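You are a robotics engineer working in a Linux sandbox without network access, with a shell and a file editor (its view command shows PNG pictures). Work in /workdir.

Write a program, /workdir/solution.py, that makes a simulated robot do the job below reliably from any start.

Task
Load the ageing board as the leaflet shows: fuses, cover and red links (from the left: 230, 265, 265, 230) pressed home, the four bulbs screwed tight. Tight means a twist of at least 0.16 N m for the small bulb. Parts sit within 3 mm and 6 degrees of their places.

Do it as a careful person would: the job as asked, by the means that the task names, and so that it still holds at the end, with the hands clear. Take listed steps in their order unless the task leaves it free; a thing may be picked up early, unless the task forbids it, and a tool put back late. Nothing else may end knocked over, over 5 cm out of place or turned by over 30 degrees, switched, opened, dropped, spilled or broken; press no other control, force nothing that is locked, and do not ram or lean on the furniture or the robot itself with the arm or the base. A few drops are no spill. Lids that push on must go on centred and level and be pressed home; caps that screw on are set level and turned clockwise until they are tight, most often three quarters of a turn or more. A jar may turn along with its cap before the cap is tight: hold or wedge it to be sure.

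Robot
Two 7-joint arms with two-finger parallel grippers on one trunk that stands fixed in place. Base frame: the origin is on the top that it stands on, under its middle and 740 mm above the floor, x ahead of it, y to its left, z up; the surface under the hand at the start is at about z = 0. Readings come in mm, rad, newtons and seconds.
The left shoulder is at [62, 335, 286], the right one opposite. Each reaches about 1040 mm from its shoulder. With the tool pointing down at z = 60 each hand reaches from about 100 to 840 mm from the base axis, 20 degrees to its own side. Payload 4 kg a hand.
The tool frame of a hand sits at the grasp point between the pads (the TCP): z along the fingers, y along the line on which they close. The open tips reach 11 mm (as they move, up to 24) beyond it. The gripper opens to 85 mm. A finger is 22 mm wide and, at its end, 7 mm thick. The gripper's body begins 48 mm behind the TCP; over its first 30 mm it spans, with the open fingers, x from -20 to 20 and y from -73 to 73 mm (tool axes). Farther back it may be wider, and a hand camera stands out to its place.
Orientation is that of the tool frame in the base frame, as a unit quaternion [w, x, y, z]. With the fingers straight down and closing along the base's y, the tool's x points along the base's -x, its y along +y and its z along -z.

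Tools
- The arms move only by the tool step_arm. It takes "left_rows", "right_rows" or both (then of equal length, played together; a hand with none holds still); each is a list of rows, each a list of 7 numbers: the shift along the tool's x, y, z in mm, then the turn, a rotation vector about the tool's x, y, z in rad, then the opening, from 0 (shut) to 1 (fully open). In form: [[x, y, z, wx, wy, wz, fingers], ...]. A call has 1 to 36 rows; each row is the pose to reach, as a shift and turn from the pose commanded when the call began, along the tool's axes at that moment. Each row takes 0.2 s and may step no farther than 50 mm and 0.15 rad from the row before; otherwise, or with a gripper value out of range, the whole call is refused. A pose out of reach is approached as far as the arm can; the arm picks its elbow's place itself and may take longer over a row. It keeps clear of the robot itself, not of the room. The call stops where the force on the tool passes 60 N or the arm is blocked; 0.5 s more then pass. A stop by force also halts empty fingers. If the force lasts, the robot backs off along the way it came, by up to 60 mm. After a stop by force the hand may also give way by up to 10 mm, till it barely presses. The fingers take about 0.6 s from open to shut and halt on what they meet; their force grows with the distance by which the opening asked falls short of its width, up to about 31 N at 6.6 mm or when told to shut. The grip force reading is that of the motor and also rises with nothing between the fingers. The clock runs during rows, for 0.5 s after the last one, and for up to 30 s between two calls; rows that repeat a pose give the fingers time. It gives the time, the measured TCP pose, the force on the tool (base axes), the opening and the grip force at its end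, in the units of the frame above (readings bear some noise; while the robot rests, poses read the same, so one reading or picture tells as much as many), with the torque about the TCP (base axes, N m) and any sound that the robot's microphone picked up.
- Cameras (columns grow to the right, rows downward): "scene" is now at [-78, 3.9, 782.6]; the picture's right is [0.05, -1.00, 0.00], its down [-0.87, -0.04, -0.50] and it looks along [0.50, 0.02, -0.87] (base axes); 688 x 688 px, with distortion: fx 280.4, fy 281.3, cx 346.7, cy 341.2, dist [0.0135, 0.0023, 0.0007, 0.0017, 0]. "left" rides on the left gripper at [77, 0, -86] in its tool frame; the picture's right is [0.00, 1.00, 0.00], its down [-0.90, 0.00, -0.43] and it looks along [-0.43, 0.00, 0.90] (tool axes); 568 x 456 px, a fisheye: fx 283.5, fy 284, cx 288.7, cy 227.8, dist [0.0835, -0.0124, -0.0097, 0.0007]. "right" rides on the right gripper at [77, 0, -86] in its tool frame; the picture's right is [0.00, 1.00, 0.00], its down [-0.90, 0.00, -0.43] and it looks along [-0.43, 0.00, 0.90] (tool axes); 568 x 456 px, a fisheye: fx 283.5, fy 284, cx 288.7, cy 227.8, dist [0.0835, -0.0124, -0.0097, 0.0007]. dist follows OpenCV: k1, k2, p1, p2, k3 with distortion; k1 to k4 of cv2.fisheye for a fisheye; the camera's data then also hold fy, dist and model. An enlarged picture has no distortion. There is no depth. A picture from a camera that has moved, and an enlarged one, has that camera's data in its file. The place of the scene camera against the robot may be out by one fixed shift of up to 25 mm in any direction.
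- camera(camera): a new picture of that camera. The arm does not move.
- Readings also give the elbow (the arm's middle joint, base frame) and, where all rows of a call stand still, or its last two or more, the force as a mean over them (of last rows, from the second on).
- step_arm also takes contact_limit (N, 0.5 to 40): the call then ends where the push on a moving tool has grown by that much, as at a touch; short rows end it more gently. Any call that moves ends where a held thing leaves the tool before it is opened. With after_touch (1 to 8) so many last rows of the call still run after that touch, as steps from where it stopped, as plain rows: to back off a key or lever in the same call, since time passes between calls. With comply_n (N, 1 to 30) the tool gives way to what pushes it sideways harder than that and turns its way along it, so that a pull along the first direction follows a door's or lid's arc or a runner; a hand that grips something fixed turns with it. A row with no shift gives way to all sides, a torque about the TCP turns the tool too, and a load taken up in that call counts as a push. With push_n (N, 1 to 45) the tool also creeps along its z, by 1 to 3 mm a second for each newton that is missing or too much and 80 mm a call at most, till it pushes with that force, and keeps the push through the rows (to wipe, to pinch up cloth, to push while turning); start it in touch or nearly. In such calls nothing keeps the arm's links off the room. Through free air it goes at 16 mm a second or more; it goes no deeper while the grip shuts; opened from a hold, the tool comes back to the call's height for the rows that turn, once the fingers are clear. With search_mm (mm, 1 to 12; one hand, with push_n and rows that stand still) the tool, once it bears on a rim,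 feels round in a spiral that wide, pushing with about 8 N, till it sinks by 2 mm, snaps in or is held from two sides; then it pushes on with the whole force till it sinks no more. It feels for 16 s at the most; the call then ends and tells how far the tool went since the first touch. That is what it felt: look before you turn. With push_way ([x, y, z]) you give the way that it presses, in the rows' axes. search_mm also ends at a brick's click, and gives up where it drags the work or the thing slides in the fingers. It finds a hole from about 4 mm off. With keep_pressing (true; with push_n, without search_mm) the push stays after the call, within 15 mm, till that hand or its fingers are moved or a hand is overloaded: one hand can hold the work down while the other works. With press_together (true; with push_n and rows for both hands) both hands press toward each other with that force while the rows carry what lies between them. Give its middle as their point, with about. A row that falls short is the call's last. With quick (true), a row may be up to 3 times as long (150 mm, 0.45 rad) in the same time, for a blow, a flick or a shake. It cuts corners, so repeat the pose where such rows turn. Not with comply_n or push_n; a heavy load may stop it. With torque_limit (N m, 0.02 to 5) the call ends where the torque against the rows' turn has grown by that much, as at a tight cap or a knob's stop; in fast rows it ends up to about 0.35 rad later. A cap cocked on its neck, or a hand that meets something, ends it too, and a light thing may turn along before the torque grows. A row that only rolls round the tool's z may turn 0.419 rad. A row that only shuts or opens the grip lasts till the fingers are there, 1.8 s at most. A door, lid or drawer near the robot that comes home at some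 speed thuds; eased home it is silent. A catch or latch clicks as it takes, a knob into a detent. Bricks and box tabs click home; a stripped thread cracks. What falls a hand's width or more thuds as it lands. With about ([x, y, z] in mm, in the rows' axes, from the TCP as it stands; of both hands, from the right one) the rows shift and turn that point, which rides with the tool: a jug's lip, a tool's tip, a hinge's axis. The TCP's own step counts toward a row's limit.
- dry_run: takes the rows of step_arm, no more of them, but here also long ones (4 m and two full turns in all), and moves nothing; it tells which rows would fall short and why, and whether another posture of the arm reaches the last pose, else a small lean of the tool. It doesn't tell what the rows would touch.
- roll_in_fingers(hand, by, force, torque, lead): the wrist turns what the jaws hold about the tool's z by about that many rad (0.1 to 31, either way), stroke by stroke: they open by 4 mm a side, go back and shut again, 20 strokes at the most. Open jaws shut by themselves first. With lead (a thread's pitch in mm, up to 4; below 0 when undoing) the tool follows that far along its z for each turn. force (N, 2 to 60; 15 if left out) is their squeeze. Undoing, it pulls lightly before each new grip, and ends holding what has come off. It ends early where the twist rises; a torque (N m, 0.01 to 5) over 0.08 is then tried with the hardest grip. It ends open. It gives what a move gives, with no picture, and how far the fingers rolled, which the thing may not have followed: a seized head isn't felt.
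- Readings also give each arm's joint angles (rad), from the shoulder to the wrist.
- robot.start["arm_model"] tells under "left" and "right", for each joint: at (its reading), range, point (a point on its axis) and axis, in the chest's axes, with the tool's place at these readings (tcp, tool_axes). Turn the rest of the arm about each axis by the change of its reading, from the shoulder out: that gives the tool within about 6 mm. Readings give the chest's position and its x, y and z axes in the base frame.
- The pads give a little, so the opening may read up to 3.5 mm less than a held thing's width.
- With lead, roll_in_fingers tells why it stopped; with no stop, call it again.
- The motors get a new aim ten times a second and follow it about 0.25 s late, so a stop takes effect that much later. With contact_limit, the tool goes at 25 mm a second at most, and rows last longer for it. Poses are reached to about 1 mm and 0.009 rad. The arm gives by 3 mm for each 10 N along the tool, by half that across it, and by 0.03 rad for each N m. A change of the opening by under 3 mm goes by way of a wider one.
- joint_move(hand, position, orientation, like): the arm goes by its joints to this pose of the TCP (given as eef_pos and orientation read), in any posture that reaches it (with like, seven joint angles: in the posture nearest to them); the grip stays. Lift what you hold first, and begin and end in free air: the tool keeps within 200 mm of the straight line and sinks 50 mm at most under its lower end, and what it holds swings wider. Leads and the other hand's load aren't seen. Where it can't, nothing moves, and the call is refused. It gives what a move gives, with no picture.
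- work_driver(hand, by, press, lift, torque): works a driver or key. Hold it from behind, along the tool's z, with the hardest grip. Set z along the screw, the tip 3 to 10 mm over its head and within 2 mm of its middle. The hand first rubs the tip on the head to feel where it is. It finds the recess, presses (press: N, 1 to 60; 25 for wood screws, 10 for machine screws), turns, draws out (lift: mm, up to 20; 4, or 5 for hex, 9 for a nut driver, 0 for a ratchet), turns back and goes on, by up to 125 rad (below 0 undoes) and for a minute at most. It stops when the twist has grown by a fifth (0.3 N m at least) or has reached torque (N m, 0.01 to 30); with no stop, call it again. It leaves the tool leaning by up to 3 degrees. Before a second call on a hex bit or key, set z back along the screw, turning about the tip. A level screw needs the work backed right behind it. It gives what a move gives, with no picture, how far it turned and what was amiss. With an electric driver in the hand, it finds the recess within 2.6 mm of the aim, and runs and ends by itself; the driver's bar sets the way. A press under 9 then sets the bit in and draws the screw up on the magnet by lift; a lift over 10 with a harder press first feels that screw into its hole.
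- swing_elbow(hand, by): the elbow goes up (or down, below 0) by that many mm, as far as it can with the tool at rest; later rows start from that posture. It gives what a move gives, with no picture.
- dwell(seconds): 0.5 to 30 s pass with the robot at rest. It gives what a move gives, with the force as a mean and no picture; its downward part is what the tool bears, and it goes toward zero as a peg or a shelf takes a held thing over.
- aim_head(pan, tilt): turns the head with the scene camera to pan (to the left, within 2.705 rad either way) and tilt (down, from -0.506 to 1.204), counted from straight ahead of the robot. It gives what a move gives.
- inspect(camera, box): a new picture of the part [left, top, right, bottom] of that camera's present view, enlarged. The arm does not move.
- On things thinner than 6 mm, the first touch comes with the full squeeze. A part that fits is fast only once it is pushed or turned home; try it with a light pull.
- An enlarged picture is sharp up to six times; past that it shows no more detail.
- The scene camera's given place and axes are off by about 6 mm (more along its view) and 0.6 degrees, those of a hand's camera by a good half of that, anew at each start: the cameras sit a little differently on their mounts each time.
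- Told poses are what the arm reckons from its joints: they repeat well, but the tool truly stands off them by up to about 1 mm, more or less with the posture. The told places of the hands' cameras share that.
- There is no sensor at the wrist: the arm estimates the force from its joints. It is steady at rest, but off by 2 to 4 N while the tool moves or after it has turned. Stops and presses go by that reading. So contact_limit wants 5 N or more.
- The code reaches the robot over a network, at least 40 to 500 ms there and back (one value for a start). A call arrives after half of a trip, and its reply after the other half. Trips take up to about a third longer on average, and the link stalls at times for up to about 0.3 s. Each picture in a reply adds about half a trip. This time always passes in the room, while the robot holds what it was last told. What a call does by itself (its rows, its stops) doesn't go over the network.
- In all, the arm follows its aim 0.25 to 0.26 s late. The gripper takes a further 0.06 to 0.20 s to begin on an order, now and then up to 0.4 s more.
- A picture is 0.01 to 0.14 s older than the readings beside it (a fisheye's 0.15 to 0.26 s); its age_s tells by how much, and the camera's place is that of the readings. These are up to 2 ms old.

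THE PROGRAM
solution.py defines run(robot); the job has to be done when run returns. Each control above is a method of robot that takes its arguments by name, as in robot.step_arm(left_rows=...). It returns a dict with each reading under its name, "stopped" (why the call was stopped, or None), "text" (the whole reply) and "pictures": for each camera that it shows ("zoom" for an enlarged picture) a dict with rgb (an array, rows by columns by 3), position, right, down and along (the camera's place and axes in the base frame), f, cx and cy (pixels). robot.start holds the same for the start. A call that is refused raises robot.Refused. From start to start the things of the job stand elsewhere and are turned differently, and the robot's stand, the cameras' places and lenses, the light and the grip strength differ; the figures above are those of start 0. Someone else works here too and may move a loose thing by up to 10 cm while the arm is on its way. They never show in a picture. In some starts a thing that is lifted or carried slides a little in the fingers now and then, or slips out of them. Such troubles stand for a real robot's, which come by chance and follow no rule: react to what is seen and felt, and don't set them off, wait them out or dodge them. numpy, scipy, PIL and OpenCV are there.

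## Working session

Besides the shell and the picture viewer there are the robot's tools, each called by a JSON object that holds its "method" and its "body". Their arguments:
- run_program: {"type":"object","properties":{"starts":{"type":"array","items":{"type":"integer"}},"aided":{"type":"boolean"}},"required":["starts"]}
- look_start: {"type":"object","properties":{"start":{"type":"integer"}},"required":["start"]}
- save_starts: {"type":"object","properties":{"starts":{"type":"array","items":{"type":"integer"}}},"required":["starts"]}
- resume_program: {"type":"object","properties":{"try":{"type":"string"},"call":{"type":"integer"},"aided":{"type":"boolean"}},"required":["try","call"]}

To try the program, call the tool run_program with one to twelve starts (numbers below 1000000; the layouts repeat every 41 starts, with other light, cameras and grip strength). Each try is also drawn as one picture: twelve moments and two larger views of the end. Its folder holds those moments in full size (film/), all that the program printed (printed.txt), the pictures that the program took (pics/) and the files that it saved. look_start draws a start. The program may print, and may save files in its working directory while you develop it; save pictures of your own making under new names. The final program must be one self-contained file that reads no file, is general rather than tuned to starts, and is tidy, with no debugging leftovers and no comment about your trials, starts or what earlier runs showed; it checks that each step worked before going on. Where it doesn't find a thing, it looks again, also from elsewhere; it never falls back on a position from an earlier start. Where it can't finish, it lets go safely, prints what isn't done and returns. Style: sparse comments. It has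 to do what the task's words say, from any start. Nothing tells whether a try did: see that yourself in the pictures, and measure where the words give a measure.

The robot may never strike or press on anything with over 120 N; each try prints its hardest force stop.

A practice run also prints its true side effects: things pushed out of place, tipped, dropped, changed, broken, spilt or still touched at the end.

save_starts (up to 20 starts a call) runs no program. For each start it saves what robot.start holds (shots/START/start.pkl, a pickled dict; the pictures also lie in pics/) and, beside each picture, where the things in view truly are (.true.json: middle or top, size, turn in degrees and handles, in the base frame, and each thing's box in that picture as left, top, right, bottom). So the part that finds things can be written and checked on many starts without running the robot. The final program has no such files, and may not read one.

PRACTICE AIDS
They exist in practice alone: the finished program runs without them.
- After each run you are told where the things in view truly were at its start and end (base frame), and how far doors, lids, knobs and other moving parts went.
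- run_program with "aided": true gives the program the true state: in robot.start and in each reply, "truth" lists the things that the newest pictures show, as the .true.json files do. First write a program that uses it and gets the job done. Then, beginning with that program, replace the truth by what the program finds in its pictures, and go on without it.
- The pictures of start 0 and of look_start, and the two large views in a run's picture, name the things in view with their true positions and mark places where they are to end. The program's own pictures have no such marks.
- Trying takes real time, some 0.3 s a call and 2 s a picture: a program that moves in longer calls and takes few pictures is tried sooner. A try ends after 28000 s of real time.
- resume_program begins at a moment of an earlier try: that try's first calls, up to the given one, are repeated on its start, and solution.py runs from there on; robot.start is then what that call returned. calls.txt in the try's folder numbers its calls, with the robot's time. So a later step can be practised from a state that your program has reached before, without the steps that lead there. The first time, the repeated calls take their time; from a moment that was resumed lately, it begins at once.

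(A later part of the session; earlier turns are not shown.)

```bash
cd /workdir; cat src/b_models.py src/e_parts.py
```

```text
# ---------------------------------------------------------------- shapes

# Colour weights that are higher inside an edge than outside it; PALE takes any contrast.
RED, YELLOW, LIGHT, PALE = np.array([[1, -.5, -.5], [.5, .5, -1], [.6, .2, .2], [0, 0, 0]])


def edge(points, along, out, tone, faces, radius=0):
    """Edge samples; they show where just one of the two faces looks at the camera."""
    columns = np.broadcast_arrays(points, along, out, tone, faces[0], faces[1], np.full(3, radius))
    return np.stack(columns, -2).reshape(-1, 7, 3).astype(float)


def line(a, b, count):
    a, b = np.array(a, float), np.array(b, float)
    return a + (np.arange(count)[:, None] + 0.5) / count * (b - a), unit(b - a)


def compass(count):
    return heading(np.arange(count) * 2 * np.pi / count)


def disc(x, y, z, radius, tone, count=16):
    out = compass(count)
    return edge([x, y, z] + radius * out, np.cross(Z, out), out, tone, (Z, 0 * Z))


def panel(corners, tone, step):
    corners = np.array(corners, float)
    face = unit(np.cross(corners[1] - corners[0], corners[2] - corners[1]))
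    sides = [line(a, b, int(norm(b - a) / step) + 2) for a, b in zip(corners, np.roll(corners, -1, 0))]
    return np.vstack([edge(p, t, np.cross(t, face), tone, (face, 0 * Z)) for p, t in sides])


def block_outline(middle, half, radius, tone, step):
    half, axes, edges = np.array(half) - radius, np.eye(3), []
    for k, s, t in itertools.product(range(3), (-1, 1), (-1, 1)):
        a, b = s * axes[k - 1], t * axes[k - 2]
        points, along = line((a + b - axes[k]) * half, (a + b + axes[k]) * half, int(2 * half[k] / step) + 1)
        edges.append(edge(points + middle, along, a + b, tone, (a, b), radius))
    return np.vstack(edges)


def lathe_outline(profile, tone, step, count=24):
    """Outline of a convex body turned about z, from (radius, z) pairs going upward."""
    out, profile = compass(count), np.array(profile, float)
    rings = [r * out + z * Z for r, z in profile]
    slopes = unit(np.diff(profile, axis=0))
    faces = [dz * out - dr * Z for dr, dz in slopes]
    edges = [edge(ring, np.cross(Z, out), a + b, tone, (a, b)) for ring, a, b in zip(rings[1:], faces, faces[1:])]
    for k, face in enumerate(faces):
        if slopes[k, 1] > 0.3:
            sides = [rotate(turn(Z, s * np.pi / count), face) for s in (-1, 1)]
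            n = int(norm(profile[k + 1] - profile[k]) / step) + 1
            points = rings[k] + ((np.arange(n) + 0.5) / n)[:, None, None] * (rings[k + 1] - rings[k])
            edges.append(edge(points, unit(rings[k + 1] - rings[k]), face, tone, sides))
    return np.vstack(edges)


def fuse_outline():
    out = compass(14)
    arcs = [edge(4.95 * out + 3 * s * Z, np.cross(Z, out), s * Z, RED, (out, 0 * Z)) for s in (-1, 1)]
    sides = [lathe_outline([(4.95, low), (4.95, high)], tone, 2.5)
             for low, high, tone in ((-18, -3.5, PALE), (-2.5, 2.5, RED), (3.5, 18, PALE))]
    return np.vstack(arcs + sides)


# The rig's frame: on the bench under the middle of the fuse strip, y along it toward channel 1.
CHANNELS = (120, 40, -40, -120)
VOLTS = (230, 265, 265, 230)
BAR_X, SOCKET_X = -58, 62
CUPS = [(-5 + a, 280 + b) for a in (-42, 42) for b in (-40, 40)]
BOARD, STRIP = box(-88, 98, -170, 170, 0, 31.7), box(-15, 15, -149, 149, 32, 36.6)
BAR, TRAY, PLATE = box(-66, -50, -147, 147, 32, 47), box(-90, 100, -348, -212, 0, 6), box(-68, 58, 219, 341, 0, 6)
BENCH = box(-360, 440, -2000, 490, -50, 0)
RIG = [BENCH, BOARD, STRIP, BAR, TRAY, PLATE, box(-12, 12, -192, 192, 0, 2), box(98, 124, -129, -117, 0, 20),
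       *[post(0, y, 4.5, 0, 4.5) for y in (-184, 184)],
       *[post(SOCKET_X, y, r, 30, z) for y in CHANNELS for r, z in ((20, 62), (23, 37))],
       *[box(x - 1.3, x + 1.3, y + d - 3.5, y + d + 3.5, 35, 51.6) for y in CHANNELS for d in (-14.5, 14.5) for x in (-7, 7)],
       *[box(-4, 4, y + d - 1, y + d + 1, 35, 47) for y in CHANNELS for d in (-21, 21)],
       *[box(x - 8, x + 8, -329, -231, 6, 21) for x in (-70, -20)],
       *[box(x + a, x + b, y - 3, y + 3, 6, z) for x in (33, 77) for y in (-330, -302, -258, -230)
         for a, b, z in ((-8.5, -5.7, 17.5), (-5.7, 5.7, 15), (5.7, 8.5, 17.5))],
       *[post(x, y, 19.5, 0, 31) for x, y in CUPS]]
SIDE_WALL = box(-1500, 600, -1500, -1345, 0, 1500)
SURROUNDS = [SIDE_WALL, box(440, 600, -2000, 2000, 0, 1500), box(160, 325, -1300, -420, 0, 100), post(300, -878, 135, 60, 400),
             solid(shift([375, -750, 265]) @ turn(Y, 18.4 * DEG), [22, 415, 165]), box(300, 420, -420, -365, 0, 130),
             box(-250, 440, 640, 2000, 0, 150)]
RIG_OUTLINE = np.vstack([
    *[disc(BAR_X, y + d, 47, 2.15, -LIGHT, 8) for y in CHANNELS for d in (-19, 0, 19)],
    *[disc(x, y + d, 21, 2.3, -LIGHT, 8) for x in (-70, -20) for y in (-312, -248) for d in (-9.5, 9.5)],
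    *[disc(SOCKET_X, y, 62.2, 15.6, YELLOW - LIGHT / 2, 20) for y in CHANNELS],
    *[block_outline(pos(s[:16].reshape(4, 4)), s[16:19], r, tone, 20)
      for s, r, tone in ((BOARD, 1.5, LIGHT), (STRIP, 0.5, -LIGHT), (BAR, 0, -LIGHT), (TRAY, 0.5, LIGHT))]])

LEAFLET = [solid(shift([-21, 0, 132]) @ turn(Y, 29.6 * DEG), [4, 213, 155]), box(-60, 98, -213, 213, 0, 60),
           box(0, 98, -213, 213, 0, 170)]
LEAFLET_OUTLINE = panel([(-96, 210, 1), (-96, -210, 1), (54, -210, 264), (54, 210, 264)], LIGHT, 45)

MAST = [post(0, 0, 54, 0, 100), box(-80, 77, -28, 28, 92, 126), rod(100 * Z, 760 * Z - 110 * X, 28)]


def tip_reach(gap):
    """How far the fingertips reach beyond the TCP at an opening."""
    return np.sqrt(57.5 ** 2 - (gap / 2 - 5.5) ** 2) - 33.4


def pads(gap):
    tip, y = tip_reach(gap), gap / 2
    return [box(-11, 11, s * y, s * (y + 7), tip - 38, tip) for s in (-1, 1)]


def knuckles(gap):
    tip, y = tip_reach(gap), gap / 2
    steps = ((8, 7, 13, 10, 38), (14, 4, 21, 34, 58))
    return [box(-x, x, s * (y + y0), s * (y + y1), tip - z1, tip - z0) for s in (-1, 1) for x, y0, y1, z0, z1 in steps]


HAND = [box(-20, 20, -72, 72, -95, -46), post(0, 0, 42, -150, -74), box(-58, 97, -18, 18, -125, -68),
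        box(30, 78, -48, 48, -200, -145), post(0, 0, 50, -360, -150)]
HAND_BALLS = [(0, 0, -335, 54), (0, 0, -255, 50), (0, 0, -185, 52), (0, 0, -105, 44), (84, 0, -84, 20), (-44, 0, -84, 20),
              (0, -56, -62, 22), (0, 56, -62, 22), (54, -24, -170, 28), (54, 24, -170, 28)]


# ---------------------------------------------------------------- parts

def turns(axis, degrees):
    return turn(axis, np.array(degrees) * DEG)


def pairs(A, B):
    return (A[:, None] @ B).reshape(-1, 4, 4)


def both_ways(*values):
    return sorted({sign * value for value in values for sign in (-1, 1)})


# A face is where pads can bear: a frame with y along the closing line, the width, and half sizes along x and z.
Face = collections.namedtuple("Face", "pose width half")
# A grip's tool is the tool's pose in the frame of the held part; its aim is that pose before the fingers shut.
GRIP = np.dtype([("tool", float, (4, 4)), ("aim", float, (4, 4)), ("width", float), ("cost", float)])


def grips_at(face, tools, cost):
    """Grips from tool poses in a face's frame. They cost more the less of it the pads cover."""
    spread = np.mgrid[-1:1:13j, 0:1, -1:1:7j].reshape(3, -1).T * [face.half[0], 0, face.half[1]]
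    x, _, z = apply(inv(tools), spread).T
    covered = (ramp(11 - abs(x), 0, 2) * ramp(tip_reach(face.width) - z, 1, 4)).mean(0)
    covered /= covered.max()
    found = np.recarray(len(tools), GRIP)
    found.tool = found.aim = face.pose @ tools
    found.width, found.cost = face.width, cost + abs(x.mean(0)) / 12 + 4 * (1 - covered) ** 3 + barred(covered < 0.13)
    return found


def neat_grips(face, pitches, offsets, depths, cost=0):
    """Grips with the face's middle offset from the middle of the pads and at a depth from their tips."""
    way, pitch, offset, depth = np.array([*itertools.product((0, 180), both_ways(*pitches), both_ways(*offsets), depths)]).T
    return grips_at(face, turns(Z, way) @ DOWN @ turns(Y, pitch) @ shift(np.c_[offset, 0 * way, depth - tip_reach(face.width)]), cost)


def rough_grips(face, twins, pose, draws):
    """Grips of all sorts for a part at a pose, also such as push and turn it as they shut.
    Each is made from a row of ten numbers between -1 and 1."""
    roll, way, u, v, lean, offset, depth = draws.T[:7]
    side, skew, tilt = 2.5 * draws.T[7:10] ** 3
    twin, own = twins[np.int32((roll + 1) * 0.499 * len(twins))], turns(Z, 180 * (way > 0)) @ DOWN
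    up, tips = (pose @ twin @ face.pose @ own)[:, 2], shift(tip_reach(face.width) * Z)
    tools = (own @ shift(np.c_[u * face.half[0], 0 * u, v * face.half[1]])
             @ turn(Y, np.arctan2(-up[:, 0], -up[:, 2]) + 1.25 * lean)
             @ shift(np.c_[9 * offset, 0 * u, 4 + 2.5 * depth]) @ inv(tips))
    found = grips_at(face, tools, 1 + 0.3 * (side ** 2 + skew ** 2 + tilt ** 2))
    ends = twin @ found.tool @ tips
    askew = turn((pose @ ends)[:, 2, :3], 12 * DEG * skew) @ turns(X, 4 * tilt)
    found.aim = ends @ shift(np.outer(2.5 * side, Y)) @ askew @ inv(tips)
    return found


def joined(*sets):
    return np.concatenate(sets).view(np.recarray)


# A part's frame is at the middle of its coloured piece, with the rig's axes once the part is seated.
# rests: how it may lie on the bench; steady: those of them in which it stays when put down;
# holders: where it can be parked upright; twins: turns that leave it the same; entry, lodge and brought: heights
# over its seat at which it meets the board, at which it is let go, and down to which the fingers need room.

class Fuse:
    name, colour, girth, entry, lodge, brought = "fuse", staticmethod(redness), (1.5, 4.6), 11, 6, 11
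    outline = np.concatenate([rotate(turn(X, 90 * DEG), fuse_outline()[:, :3]), fuse_outline()[:, 3:4],
                              rotate(turn(X, 90 * DEG), fuse_outline()[:, 4:])], 1)
    solids = [solid(turn(X, 90 * DEG), [0, 0, 19], 5.15)]
    core = skin([box(-1.5, 1.5, -0.3, 0.3, 3.6, 4.4)], 1)
    rests = shift(5.2 * Z) @ turns(X, [0])
    steady, holders = [0], []
    twins = turns(Y, both_ways(0, 7, 15, 25, 35, 45))
    faces = Face(turns(Z, 0), 38, (3.5, 3.5)), Face(turns(Z, 90), 10.3, (19, 0))
    grips = joined(neat_grips(faces[0], [0], (0, 3, 6, 9), (3.9, 3, 2, 1)),
                   neat_grips(faces[1], (0, 10, 20, 30, 40, 55), (0, 4, 7), (4.2, 3.3, 2.4), 0.5))
    seats = [[0, y, 46] for y in CHANNELS]


class Cover:
    name, colour, girth, entry, lodge, brought = "cover", staticmethod(yellowness), (3.6, 11), 21, 0, 0
    outline = block_outline([0, 0, 0], [5, 22, 7], 2.3, YELLOW, 3)
    solids = [box(-5, 5, -22, 22, -7, 7), box(-19, 19, -153, 153, -33, -7)]
    core = skin([box(-2, 2, -18, 18, -3, 4)], 4)
    rests = np.array([shift(33 * Z), shift(19 * Z) @ turn(Y, 90 * DEG)])
    steady, holders = [0], []
    twins = turns(Z, [0])
    faces = Face(turns(Z, 90), 10, (20, 5)), Face(turns(Z, 0), 44, (3, 5))
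    grips = joined(neat_grips(faces[0], (0, 10, 20, 30, 40), (0, 4, 7), (5, 3.5, 2)),
                   neat_grips(faces[1], (0, 15, 30, 45, 60), (0, 4, 7), (5, 3.5, 2), 1))
    seats = [[0, 0, 65]]


class Link:
    name, colour, girth, entry, lodge, brought = "link", staticmethod(redness), (4.2, 17), 14, 0, 0
    outline = block_outline([0, 0, 0], [6.5, 15, 12], 1.8, RED, 3)
    solids = [box(-6.5, 6.5, -15, 15, -12, 12), post(0, -9.5, 2, -26, -12), post(0, 9.5, 2, -26, -12)]
    core = skin([box(-4, 4, -12, 12, -9, 9)], 4)
    rests = np.array([shift(26 * Z), shift(6.5 * Z) @ turn(Y, 90 * DEG), shift(15 * Z) @ turn(X, 90 * DEG)])
    steady, holders = [1, 2], [[x, y, 33] for x in (-70, -20) for y in (-312, -248)]
    twins = turns(Z, [0])
    faces = Face(turns(Z, 90), 13, (13, 10)), Face(turns(Z, 0), 30, (5, 10))
    grips = joined(neat_grips(faces[0], (0, 10, 20, *range(30, 61, 5)), (0, 6, 12, 16), (9, 5, 1, -3)),
                   neat_grips(faces[1], (0, 15, *range(30, 61, 5)), (0, 4, 7, 10), (7, 5, 3, 0, -4), 0.5))
    seats = [[BAR_X, y + {230: 9.5, 265: -9.5}[volts], 59] for y, volts in zip(CHANNELS, VOLTS)]


class Bulb:
    name, colour, girth, entry, lodge, brought = "bulb", staticmethod(creaminess), (9, 30), 25, 8.5, 8.5
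    outline = np.vstack([lathe_outline([(15, -35), (22.5, -14), (22.5, 14), (21.3, 18.5), (18, 22), (12, 23.8), (0, 24)], PALE, 5),
                         lathe_outline([(13, -52), (13, -37)], PALE, 5)])
    solids = [post(0, 0, *size) for size in ((22.5, -15, 20), (19, -26, 24), (16, -34, -26), (13.3, -55, -34), (6, -61, -55))]
    core = skin([post(0, 0, 17, 8, 16), post(0, 0, 9, 8, 19)], 4)
    rests = np.array([shift(61 * Z), shift(22.5 * Z) @ turns(Y, -90), shift(50 * Z) @ turns(Y, -40)])
    steady, holders = [0, 1], []
    twins = turns(Z, range(0, 180, 15))
    faces = Face(turns(Z, 0), 45, (0, 14)), Face(shift(-44 * Z), 26.4, (0, 8))
    grips = joined(neat_grips(faces[0], [0], [0], (13, 6)), neat_grips(faces[0], (15, 30, 45, 60), (0, 7), (13, 7, 2), 0.5))
    seats = [[SOCKET_X, y, 99.5] for y in CHANNELS]


KINDS = Fuse, Cover, Link, Bulb
COVER_BODY = block_outline([0, 0, -20], [19, 153, 13], 0, PALE, 12)


class Part:
    def __init__(self, kind, pose, agree=1.0, sure=False):
        self.kind, self.pose, self.agree, self.sure = kind, pose, agree, sure

    @property
    def solids(self):
        return placed(self.pose, self.kind.solids)


def spots(kind, view):
    """Middles of patches that have a kind's colour and about its width."""
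    depth = cv2.distanceTransform(np.uint8(view.tinted(kind.colour) > 0.5), cv2.DIST_L2, 5)
    for _ in range(120):
        _, radius, _, peak = cv2.minMaxLoc(depth)
        if radius < 1.3:
            break
        ridge = np.argwhere(cv2.floodFill(np.uint8(depth > 0.7 * radius), None, peak, 2, flags=8)[1] == 2)[:, ::-1]
        for pixel in [peak, *ridge[::len(ridge) // 20 + 1].tolist()]:
            cv2.circle(depth, pixel, int(1.2 * radius + 1), 0, -1)
        if kind.girth[0] < radius * view.grain(view.at_height(ridge.mean(0), pos(kind.rests)[:, 2].mean())) < kind.girth[1]:
            yield ridge.mean(0)


def search(kind, views, view, pixel, solids):
    """Poses near a pixel's ray that look like the kind: one bred from each of its ways of resting."""
    random, trust, size = np.random.default_rng(0), 1 if len(views) > 1 else 0.3, np.mean(kind.girth)
    for rest, free in [(kind.rests[0], 0), *[(rest, trust) for rest in kind.rests]]:
        floors = np.array([0, 6, 12, 20, 32, 38, 46])
        floors = floors[distance(view.at_height(pixel, floors + rest[2, 3]), solids) > kind.girth[0]]
        poses = pairs(shift(np.outer([*floors[:2 * len(views)], 0], Z)), turns(Z, range(0, 360, 10))) @ rest
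        middles = apply(poses, kind.core.mean(0))
        poses = shift(view.at_height(pixel, middles[:, 2]) - middles) @ poses
        for scale in (1, 1, 0.7, 0.5, 0.3, 0.15):
            scores = likeness(kind.outline, poses, views, 0.6 + 0.15 * size * scale)
            if scores.max() < 0.6 - 0.35 * scale:
                break
            poses = np.resize(poses[np.argsort(-scores)[:int(20 * scale)]], (300, 4, 4))
            change = random.normal(size=(300, 6)) * [1, 1, trust, free, free, 1] * scale * np.linspace(0, 1, 300)[:, None]
            poses = frame((turn(0.3 * change[:, 3:]) @ poses)[:, :3, :3], pos(poses) + (1 + 0.25 * size) * change[:, :3])
        else:
            yield poses[0]


def measure(kind, guess, views, solids):
    """Fits a part to its views: in one of its ways of resting where that suits them."""
    trust = 1 if len(views) > 1 else 0.3
    pose = fit(kind.outline, guess, views, (3, 2, 1.2), [3, 3, 3 * trust, 0.1 * trust, 0.1 * trust, 0.1], solids)[0]
    if kind in (Link, Cover):
        pose = max((pose, pose @ turn(Y, np.pi)), key=lambda way: underside(kind, way, views, solids))
    if kind is Fuse:
        pose = pose @ turn(Y, np.arctan2(pose[2, 0], pose[2, 2]))
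    if kind is Bulb:
        pose = pose @ turn(Z, np.arctan2(pose[2, 1], pose[2, 0]))
    free = rested(kind, pose, views, solids, trust)
    rest = max(pairs(kind.rests[:2 if kind is Bulb else 3], turns(Z, (0, 180))), key=lambda rest: dot(rest[2, :3], pose[2, :3]))
    if dot(rest[2, :3], pose[2, :3]) < np.cos(25 * DEG):
        return free
    pose = frame((swing(rotate(pose, rest[2, :3]), Z) @ pose)[:3, :3], pos(pose))
    pose = fit(kind.outline, pose, views, (3, 2, 1.2), [3, 3, 3 * trust, 0, 0, 0.1], solids)[0]
    flat = rested(kind, pose, views, solids, trust)
    return flat if flat.agree > free.agree - (0.1 if kind is Fuse else 0.04) or angle_between(pose, free.pose) < 3 * DEG else free


def rested(kind, pose, views, solids, trust):
    """The part set down on what is under it, rated by how well it then suits the pictures and the solids."""
    points = skin(placed(pose, kind.solids), 4)
    gaps = distance(points, solids)
    under = gaps[distance(points + 0.1 * Z, solids) > gaps + 0.08].min(initial=9)
    if abs(under) < 3.5:
        sight = sum(unit(view.eye - pos(pose)) for view in views)
        pose = shift(-under * sight / sight[2]) @ pose
    pose, agree = fit(kind.outline, pose, views, (1.5, 1.2), [1, 1, 0, 0, 0, 0.03], solids)
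    points = skin(placed(pose, kind.solids), 4)
    sunk = -distance(skin(placed(pose, kind.solids[0]), 4), solids).min()
    fault = max(trust * distance(points, solids).min(), -trust * points[:, 2].min(), np.sqrt(trust) * sunk)
    agree = agree * ramp(np.array([filling(kind, pose, view, solids) for view in views]), 0.45, 0.85)
    shown = agree[np.isfinite(agree)]
    return Part(kind, pose, shown.sum() / max(len(shown), 1) - 0.4 * ramp(fault, 2, 7), len(shown) > 1)


def filling(kind, pose, view, solids, colour=None):
    """The share of a part's middle that has its colour; not a number where most of it is hidden."""
    core = apply(pose, kind.core)
    seen = view.sees(core, solids)
    return view.colours(core[seen], view.tinted(colour or kind.colour)).mean() if seen.mean() > 0.4 else np.nan


def underside(kind, pose, views, solids):
    """Evidence that a link's pins or the cover's body are where a pose puts them."""
    if kind is Link:
        pins = apply(pose, [[0, y, z] for y in (-9.5, 9.5) for z in range(-24, -13)])
        shown = np.mean([yellowness(view.colours(pins)) for view in views])
    else:
        shown = np.nanmean([0, *fit(COVER_BODY, pose, views, (3, 1.5), [1, 1, 1, 0.03, 0.03, 0.03], solids)[1]])
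    return shown + 0.6 * pose[2, 2] ** 3 + 0.3 * min(distance(skin(placed(pose, kind.solids[1:]), 6), solids).min() + 2, 0)


def detect(views, solids, wanted):
    """The parts that views of one place show, where wanted says so."""
    parts = []
    for kind, view in itertools.product((Link, Fuse, Cover, Bulb), views):
        for pixel in spots(kind, view):
            point = view.at_height(pixel, pos(kind.rests)[:, 2].mean())
            taken = [s for part in parts for s in part.solids]
            if (not wanted(kind, view, point) or not view.sees(view.at_height(pixel[None], 65), solids)[0]
                    or hidden(view.at_height(pixel[None], 0), view.eye, [part.solids[0] for part in parts])[0]):
                continue
            best = None
            for guess in search(kind, views, view, pixel, solids):
                part = measure(kind, guess, views, solids + taken)
                if part.agree > (best.agree + 0.04 if best else 0.6):
                    best = part
                    if part.agree > 0.94:
                        break
            parts += [best] if best else []
    return parts
```

```bash
cd /workdir; cat src/g_bench.py src/h_plan.py
```

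```text
# ---------------------------------------------------------------- the bench

LEANS = np.vstack([np.eye(4)[None], *[turn(compass(8), a * DEG) for a in (15, 30, 45)]])
POSTURES = (LEANS[:, None] @ turn(Z, np.arange(16) * np.pi / 8) @ DOWN).reshape(-1, 4, 4)
SIGHTS = unit([[a, b, 1] for a in (0, -0.22, -0.45) for b in (-0.4, 0, 0.4)])


class Bench:
    """What is known of the bench, and the looking that finds it out."""

    def __init__(self, robot):
        self.robot = robot
        self.arms = [Arm(robot, "left"), Arm(robot, "right")]
        self.active, self.rig, self.leaflet = self.arms[1], None, None
        self.scene_error, self.scene_blue = np.eye(4), 1
        self.loose, self.seated, self.unseen, self.ghosts = [], [], [], []

    def fixtures(self):
        solids = [*MAST, *self.arms[0].column(), *self.arms[1].column()]
        for pose, shape in ((self.rig, RIG + SURROUNDS), (self.leaflet, LEAFLET)):
            if pose is not None:
                solids.extend(placed(pose, shape))
        return solids + [s for part in self.seated for s in part.solids]

    def solids(self, arm=None, but=None):
        parts = [s for part in self.loose if part is not but for s in part.solids]
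        return self.fixtures() + parts + (self.other(arm).limbs() if arm else [])

    def vacant(self, kind):
        taken = [apply(inv(self.rig), pos(part.pose)) for part in self.seated if part.kind is kind]
        return [seat for seat in kind.seats if all(norm(seat - other) > 15 for other in taken)]

    def other(self, arm):
        return self.arms[arm is self.arms[0]]

    def rest(self, arm):
        rests = arm.from_polar([[bearing * arm.side, 450, 370, 0, 0, 0] for bearing in np.linspace(0.3, 2.1, 19)])
        if self.rig is not None:
            rests = rests[np.minimum.accumulate(distance(pos(rests), placed(self.rig, SIDE_WALL), 200)) > 150]
        return rests[-1]

    def park(self, arm):
        if norm(pos(self.rest(arm)) - pos(arm.pose)) > 60:
            arm.travel(self.rest(arm), self.solids(arm))

    def obstacles(self, arm, but):
        """The solids that an arm has to mind once the other is parked."""
        other = self.other(arm)
        return self.solids(but=but) + other.limbs(self.rest(other))

    def take_turn(self, arm):
        """Clears the bench for one arm, and makes its camera fit to measure with."""
        self.park(self.other(arm))
        self.active = arm
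        if not arm.calibrated:
            self.calibrate(arm)

    def scene(self, target=None, span=None):
        lens = self.robot.start["pictures"]["scene"]
        picture = self.robot.picture("scene", View(lens, self.scene_error @ told_pose(lens), []), target, span)
        return View(picture, self.scene_error @ told_pose(picture), [s for arm in self.arms for s in arm.limbs()], self.scene_blue)

    def viewpoint(self, arm, target, away, solids, earlier=(), slant=0.38, spin=None):
        """The best tool pose from which the camera sees a target, from another side than in the earlier views."""
        sights = rotate(POSTURES, SIGHTS)
        places = target - away * sights - rotate(POSTURES, pos(arm.mount))[:, None]
        poses, sights = frame(POSTURES[:, None, :3, :3], places).reshape(-1, 4, 4), sights.reshape(-1, 3)
        ring = target + 12 * compass(8) + 3 * Z

        def hindrance(some):
            room = arm.room(poses[some], WIDE, solids)
            return barred(room < 8) + ramp(room, 25, 8) + [8 * hidden(ring, target - away * sights[k], solids).mean() for k in some]

        costs = arm.strain(poses) + 0.5 * arm.effort(poses) + 4 * abs(norm(sights[:, :2]) - slant)
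        costs += sum(12 * np.maximum(0.72 - norm(sights - unit(target - view.eye)), 0) for view in earlier)
        if spin is not None:
            costs += 6 * abs(arm.polar(poses)[:, 5] - spin)
        index, _ = cheapest(costs, hindrance, limit=640)
        if index is None:
            raise Setback("the camera cannot be brought there")
        return poses[index]

    def calibrate(self, arm):
        """Finds the rig's pose and the camera's true place on the hand from three views."""
        spots = apply(self.rig, [[0, y, 45] for y in (-200, -100, 0, 60)])
        target = spots[(abs(norm(spots - arm.shoulder) - 520) + [150, 50, 0, 20]).argmin()]
        views, rigs = [], []
        for spin in (-1.4, 0, 1.4):
            solids = self.solids(arm) + [*placed(self.rig, box(-300, 300, -500, 600, 0, 95))]
            arm.travel(self.viewpoint(arm, target, 250, solids, views, spin=spin * arm.side), solids)
            view = arm.look(target, 300)
            rig, agree = sight_rig(view, rigs[-1] if rigs else self.rig, self.fixtures()[:7])
            if agree > 0.4:
                views, rigs, self.rig = views + [view], rigs + [rig], level(rig)
        if len(views) < 2:
            raise Setback("the board is not seen by the hand's camera")
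        self.rig, arm.mount_error = align(arm, views, rigs)
        arm.calibrated, arm.blue = True, np.median([white_balance([view], rig) for view, rig in zip(views, rigs)])

    def orient(self):
        """Finds the rig and the leaflet, and ties the scene camera to the arms."""
        self.arms[0].glide(above(self.arms[0].pose, 370 - pos(self.arms[0].pose)[2]))
        self.park(self.arms[0])
        wide = self.scene()
        for guess in rig_guesses(wide, self.fixtures())[:14]:
            view = self.scene(apply(guess, -80 * Y), 620)
            seen, agree = sight_rig(view, guess, self.fixtures())
            if agree > 0.55:
                break
        else:
            raise Setback("the board is not seen")
        self.scene_blue = white_balance([view], seen)
        self.rig, self.leaflet = level(seen), find_leaflet(wide, seen, self.fixtures())[0]
        self.take_turn(min(self.arms, key=lambda arm: norm(apply(self.rig, -280 * Y) - arm.shoulder)))
        self.scene_error = self.rig @ inv(seen) @ self.scene_error
        self.leaflet = level(self.rig @ inv(seen) @ self.leaflet)

    def record(self, views, around=None):
        """Brings the list of loose parts up to date with views of one place. Gives the parts found."""
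        def wanted(kind, view, point):
            foot = view.at_height(view.project(point), 0) if kind is Bulb else point
            if hidden(foot[None], view.eye, placed(self.leaflet, LEAFLET[:1]))[0]:
                return False
            on_bench = (abs(apply(inv(self.rig), point)[:2]) < [410, 600]).all()
            return on_bench and (around is None or norm((point - around)[:2]) < 140)

        def disproved(part):
            return any(ghost.kind is part.kind and distance(pos(part.pose), ghost.solids) < 5 for ghost in self.ghosts)

        found = [part for part in detect(views, self.fixtures(), wanted) if part.sure or not disproved(part)]
        solids = self.fixtures() + [s for part in found for s in part.solids]
        for old in self.loose[:]:
            same = [part for part in found if part.kind is old.kind and distance(pos(old.pose), part.solids) < 3]
            if same and not same[0].sure and (old.sure or old.agree > same[0].agree):
                found.remove(same[0])
            elif same or any(filling(old.kind, old.pose, view, solids, old.kind is Bulb and paleness) < 0.15 for view in views):
                self.loose.remove(old)
        ranked = sorted(self.loose + found, key=lambda part: -part.agree - part.sure)
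        self.loose = [part for kind in KINDS for rank, part in enumerate(p for p in ranked if p.kind is kind)
                      if rank < len(self.vacant(kind)) + (part.agree > 0.85)]
        return found

    def inspect(self, point, away, span, earlier=(), slant=0.38, but=None):
        """A view of a point from a hand, by the arm that is better placed."""
        first, second = sorted(self.arms, key=lambda arm: abs(norm((point - arm.shoulder)[:2]) - 430) - 130 * (arm is self.active))
        for arm in (first, second):
            try:
                pose = self.viewpoint(arm, point, away, self.obstacles(arm, but), earlier, slant)
                break
            except Setback:
                if arm is second:
                    raise
        self.take_turn(arm)
        arm.travel(pose, self.solids(arm))
        arm.grip(WIDE)
        return arm.look(point, span)

    def examine(self, part):
        """Measures a part and its neighbours from two sides, or three where doubt is left."""
        point, views = pos(part.pose), []
        for slant in (0.38, 0.38, 0.2):
            views.append(self.inspect(point, 225, 250, views, slant, part))
            if len(views) > 1:
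                self.loose = [other for other in self.loose if other is not part]
                found = [other for other in self.record(views, point) if other.kind is part.kind]
                part = min(found, key=lambda other: norm(pos(other.pose) - point), default=part)
                if part.sure and part.agree > 0.8:
                    return
        if part not in self.loose:
            self.ghosts.append(part)

    def survey(self):
        """Looks over the whole bench with the scene camera."""
        for arm in self.arms:
            self.park(arm)
        leaflet, agree = find_leaflet(self.scene(), self.rig, self.fixtures()[:7])
        if agree[0] > 0.5:
            self.leaflet = level(leaflet)
        self.unseen = self.ground()
        for x, y in itertools.product((-110, 110), (-300, 20, 340)):
            self.sweep(self.scene(apply(self.rig, [x, y, 0]), 500))

    def ground(self):
        points = apply(self.rig, np.mgrid[-330:331:30, -510:481:30, 9:42:32].reshape(3, -1).T)
        free = distance(points, self.fixtures()).reshape(-1, 2) > 2
        return points[np.c_[free[:, 0], free[:, 1] & ~free[:, 0]].ravel()]

    def sweep(self, view):
        self.record([view])
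        self.unseen = self.unseen[~view.sees(self.unseen, self.solids())]

    def hunt(self, enough, looks):
        """Looks with the hands' cameras where most is still unseen, till enough() holds."""
        for _ in range(looks):
            if enough():
                return
            if not len(self.unseen):
                self.unseen, self.ghosts = self.ground(), []
            spot = self.unseen[(ramp(norm(self.unseen[:, None] - self.unseen), 170, 60)).sum(1).argmax()]
            self.unseen = self.unseen[norm(self.unseen - spot) > 70]
            try:
                self.sweep(self.inspect(spot + 30 * Z, 290, 380, slant=0))
            except Setback as why:
                print(f"could not look at {spot.round()}: {why}")


# ---------------------------------------------------------------- choosing grips

STANDOFF = 36
Move = collections.namedtuple("Move", "cost arm grip pick opening place")
# Poses to which a part may be brought, each with the cost of what is then still to be done.
Goals = collections.namedtuple("Goals", "poses onward")


def rough_costs(arm, poses, tools, widths, solids):
    """Cost of each tool pose at each pose of a part, judged by the arm's strain, the fingertips and a few balls."""
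    tips = np.array([np.c_[x + 0 * widths, side * (widths / 2 + y), tip_reach(widths)]
                     for x in (-11, -4, 4, 11) for y in (1, 9) for side in (-1, 1)]).transpose(1, 0, 2)
    tools = pairs(poses, tools)
    costs, free = np.full(len(tools), np.inf), np.flatnonzero(tools[:, 2, 2] < -0.3)
    free = free[distance(apply(tools[free], tips[free % len(tips)]), solids, 2).min(1) > 0.6]
    for *middle, radius in HAND_BALLS:
        free = free[distance(apply(tools[free], middle), solids, radius + 7) > radius + 6]
    if len(free):
        costs[free] = arm.strain(tools[free])
    free = np.flatnonzero(costs < np.inf)
    costs[free] += barred(arm.elbow_room(tools[free], solids, 9) < 8)
    return costs.reshape(len(poses), -1)


def crowding(arm, tool, width, solids, own=()):
    """Cost of what is near the hand at a grip and on its way there, and the opening to come with."""
    best = np.inf, width + 6
    if arm.room(tool[None], width, solids, far=1) < 0.4:
        return best
    way = np.array([above(tool, 32), tool, above(tool, 3), *(tool @ shift(-STANDOFF * k * Z) for k in (0.3, 0.6, 1))])
    strain, shut = arm.strain(way), arm.room(way[[0, 2]], width, solids, far=5).min()
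    if np.isinf(strain).any():
        return best
    for slack in (16, 10, 6, 4, 24) if width else (0,):
        cost = 0.5 * (strain.max() - strain[1]) + 0.06 * abs(slack - 16) + barred(shut < 0.4)
        if cost + 3 * ramp(shut, 4, 0) < best[0]:
            room = arm.room(way[1:], width + slack, [*solids, *own], far=5)
            best = min(best, (cost + barred(room.min() < 0.4) + 3 * ramp(min(*room[1:], shut), 4, 0), width + slack))
    return best


def best_move(arm, part, picks, grips, least, goals, solids, patience):
    """The cheapest way to take a part, seen as at any of the poses picks, to any of the goals.
    For each grip, least tells what placing costs at best."""
    def extra(some):
        pick, g = np.unravel_index(some[0], costs.shape)
        grip = grips[g]
        cost, opening = crowding(arm, picks[pick] @ grip.aim, grip.width, solids, part.solids)
        if cost < np.inf and g not in ends:
            rough = rough_costs(arm, places, grip.tool[None], grip.width[None], solids)[:, 0] + onward
            ends[g] = cheapest(rough, lambda k: crowding(arm, places[k[0]] @ grip.tool, grip.width, solids)[0], 20, 1)
        if cost == np.inf or ends[g][0] is None:
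            return np.inf
        moves[some[0]] = grip, picks[pick], opening, places[ends[g][0]]
        return cost + ends[g][1] - least[g]

    (places, onward), ends, moves = goals, {}, {None: [None] * 4}
    costs = rough_costs(arm, picks, grips.aim, grips.width, solids) + grips.cost + least
    index, cost = cheapest(costs.ravel(), extra, 1500, 1, patience)
    return Move(cost, arm, *moves[index])


def seating_move(arm, part, goals, solids):
    grips = part.kind.grips
    least = (rough_costs(arm, goals.poses, grips.tool, grips.width, solids) + goals.onward[:, None]).min(0)
    return best_move(arm, part, part.pose @ part.kind.twins, grips, least, goals, solids, 30)


def bred_grips(arm, part, face, landings, solids, random):
    """Grips on a face, bred to fit where the part lies and to let it down on a flat place.
    Landings are poses there with their costs. Gives the grips and what landing costs with each."""
    whole_pads = skin(pads(face.width), 4.5)
    tips = whole_pads[whole_pads[:, 2] > tip_reach(face.width) - 10]
    fingers = np.vstack([tips, skin(knuckles(face.width), 14)])
    sides, draws = np.sign(fingers) * Y, random.uniform(-1, 1, (1500, 11))
    for spread in (0.5, 0.4, 0.3, 0.25, 0.2, 0.15, 0.1, 0):
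        hand = np.vstack([tips, skin(HAND, 50 if spread > 0.2 else 24)])
        kept = 5 * (np.arange(len(hand)) >= len(tips))
        grips = rough_grips(face, part.kind.twins, part.pose, draws)
        aims, landed = part.pose @ grips.aim, []
        for pose, cost in landings:
            tools = pose @ grips.tool
            lean, low = np.arccos(np.clip(-tools[:, 2, 2], -1, 1)), (apply(tools, hand)[..., 2] - kept).min(1)
            landed.append(cost + 1.5 * lean + 40 * ramp(lean, 1.2, 2.2) + 2 * np.maximum(1.5 - low, 0))
        opened = apply(aims, fingers + sides * (5.5 + 2.5 * draws[:, 10, None, None]))
        room = np.minimum((distance(apply(aims, hand), solids, 9) - kept).min(1), distance(opened, [*solids, *part.solids], 4).min(1))
        costs = grips.cost + np.minimum(arm.strain(aims), 25) + np.min(landed, 0) + 3 * ramp(room, 4, 0) + 3 * np.maximum(1.2 - room, 0)
        costs += 4 * np.maximum(-0.5 - distance(apply(grips.tool, whole_pads), part.kind.solids, 1).min(1), 0)
        best = np.argsort(costs)[:60]
        if costs[best[0]] > 25 + 60 * spread:
            break
        draws = np.resize(draws[best], (400, 11))
        draws[60:] = np.clip(draws[60:] + spread * random.normal(size=(340, 11)) * (random.random((340, 11)) < 0.4), -1, 1)
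    turned = grips[best]
    turned.tool, turned.aim = turned.tool @ turn(Z, np.pi), turned.aim @ turn(Z, np.pi)
    return joined(grips[best], turned[:12]), np.min(landed, 0)[np.r_[best, best[:12]]]


@functools.lru_cache(None)
def floor_grips(kind, rest):
    """The grips that clear the mat on which a part rests."""
    def low(grip):
        points, kept = hand_skin(round(grip.width))
        return (apply(kind.rests[rest] @ grip.tool, points)[:, 2] - kept).min()

    return kind.grips[[low(grip) > 0.8 for grip in kind.grips]]


def onward_costs(arm, kind, rest, stages, goals, solids):
    """What it costs an arm to seat a part from each of some poses on the mat."""
    def seating(some):
        costs = rough_costs(arm, goals.poses, some.tool, some.width, solids) + goals.onward[:, None] + some.cost
        tools, widths = pairs(goals.poses, some.tool), np.tile(some.width, len(goals.poses))
        index, cost = cheapest(costs.ravel(), lambda k: crowding(arm, tools[k[0]], widths[k[0]], solids)[0], 12, 1, patience=2)
        return some[[(index or 0) % len(some)]], cost

    grips, onward = floor_grips(kind, rest), np.full(len(stages), 20.0)
    slants = np.unique(grips.tool[:, :3, :3].round(2) + 0, axis=0, return_inverse=True)[1].ravel()
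    for grip, cost in (seating(grips[slants == slant]) for slant in set(slants)):
        if cost < np.inf:
            costs = cost + rough_costs(arm, stages, grip.tool, grip.width, solids)[:, 0]
            for k in np.argsort(costs)[:min(25, (costs < 20).sum())]:
                tools = shift(pos(stages[k])) @ turns(Z, (-4, 4)) @ frame(stages[k, :3, :3]) @ grip.tool[0]
                onward[k] = min(onward[k], costs[k] + max(crowding(arm, tool, grip.width[0], solids)[0] for tool in tools))
    return onward


def staging_move(arm, part, choices, solids, random):
    """The best move to a stage. Each choice gives the goals for one way of resting."""
    landings = [(shift(-pos(stages[0]) * [1, 1, 0]) @ stages[0], onward.min()) for stages, onward in choices]
    grips, least = zip(*(bred_grips(arm, part, face, landings, solids, random) for face in part.kind.faces))
    goals = Goals(*map(np.concatenate, zip(*choices)))
    return best_move(arm, part, part.pose[None], joined(*grips), np.concatenate(least), goals, solids, 150)


def pressing_tools(kind):
    """Poses, in a part's frame, at which the shut fingertips bear on its top."""
    leans = np.vstack([turns(axis, both_ways(0, 8, 16, 25, 35, 45)) for axis in (X, Y)])
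    tools = pairs(turns(Z, range(0, 360, 90)) @ DOWN, leans)
    tips = np.array([[x, y, tip_reach(0)] for x in (-8, 8) for y in (-4, 4)])
    corners = rotate(tools, tips)
    lowest = corners[..., 2:] < corners[..., 2:].min(1, keepdims=True) + 0.1
    top = skin(kind.solids, 1)[:, 2].max()
    return shift(top * Z - (corners * lowest).sum(1) / lowest.sum(1)) @ tools
```

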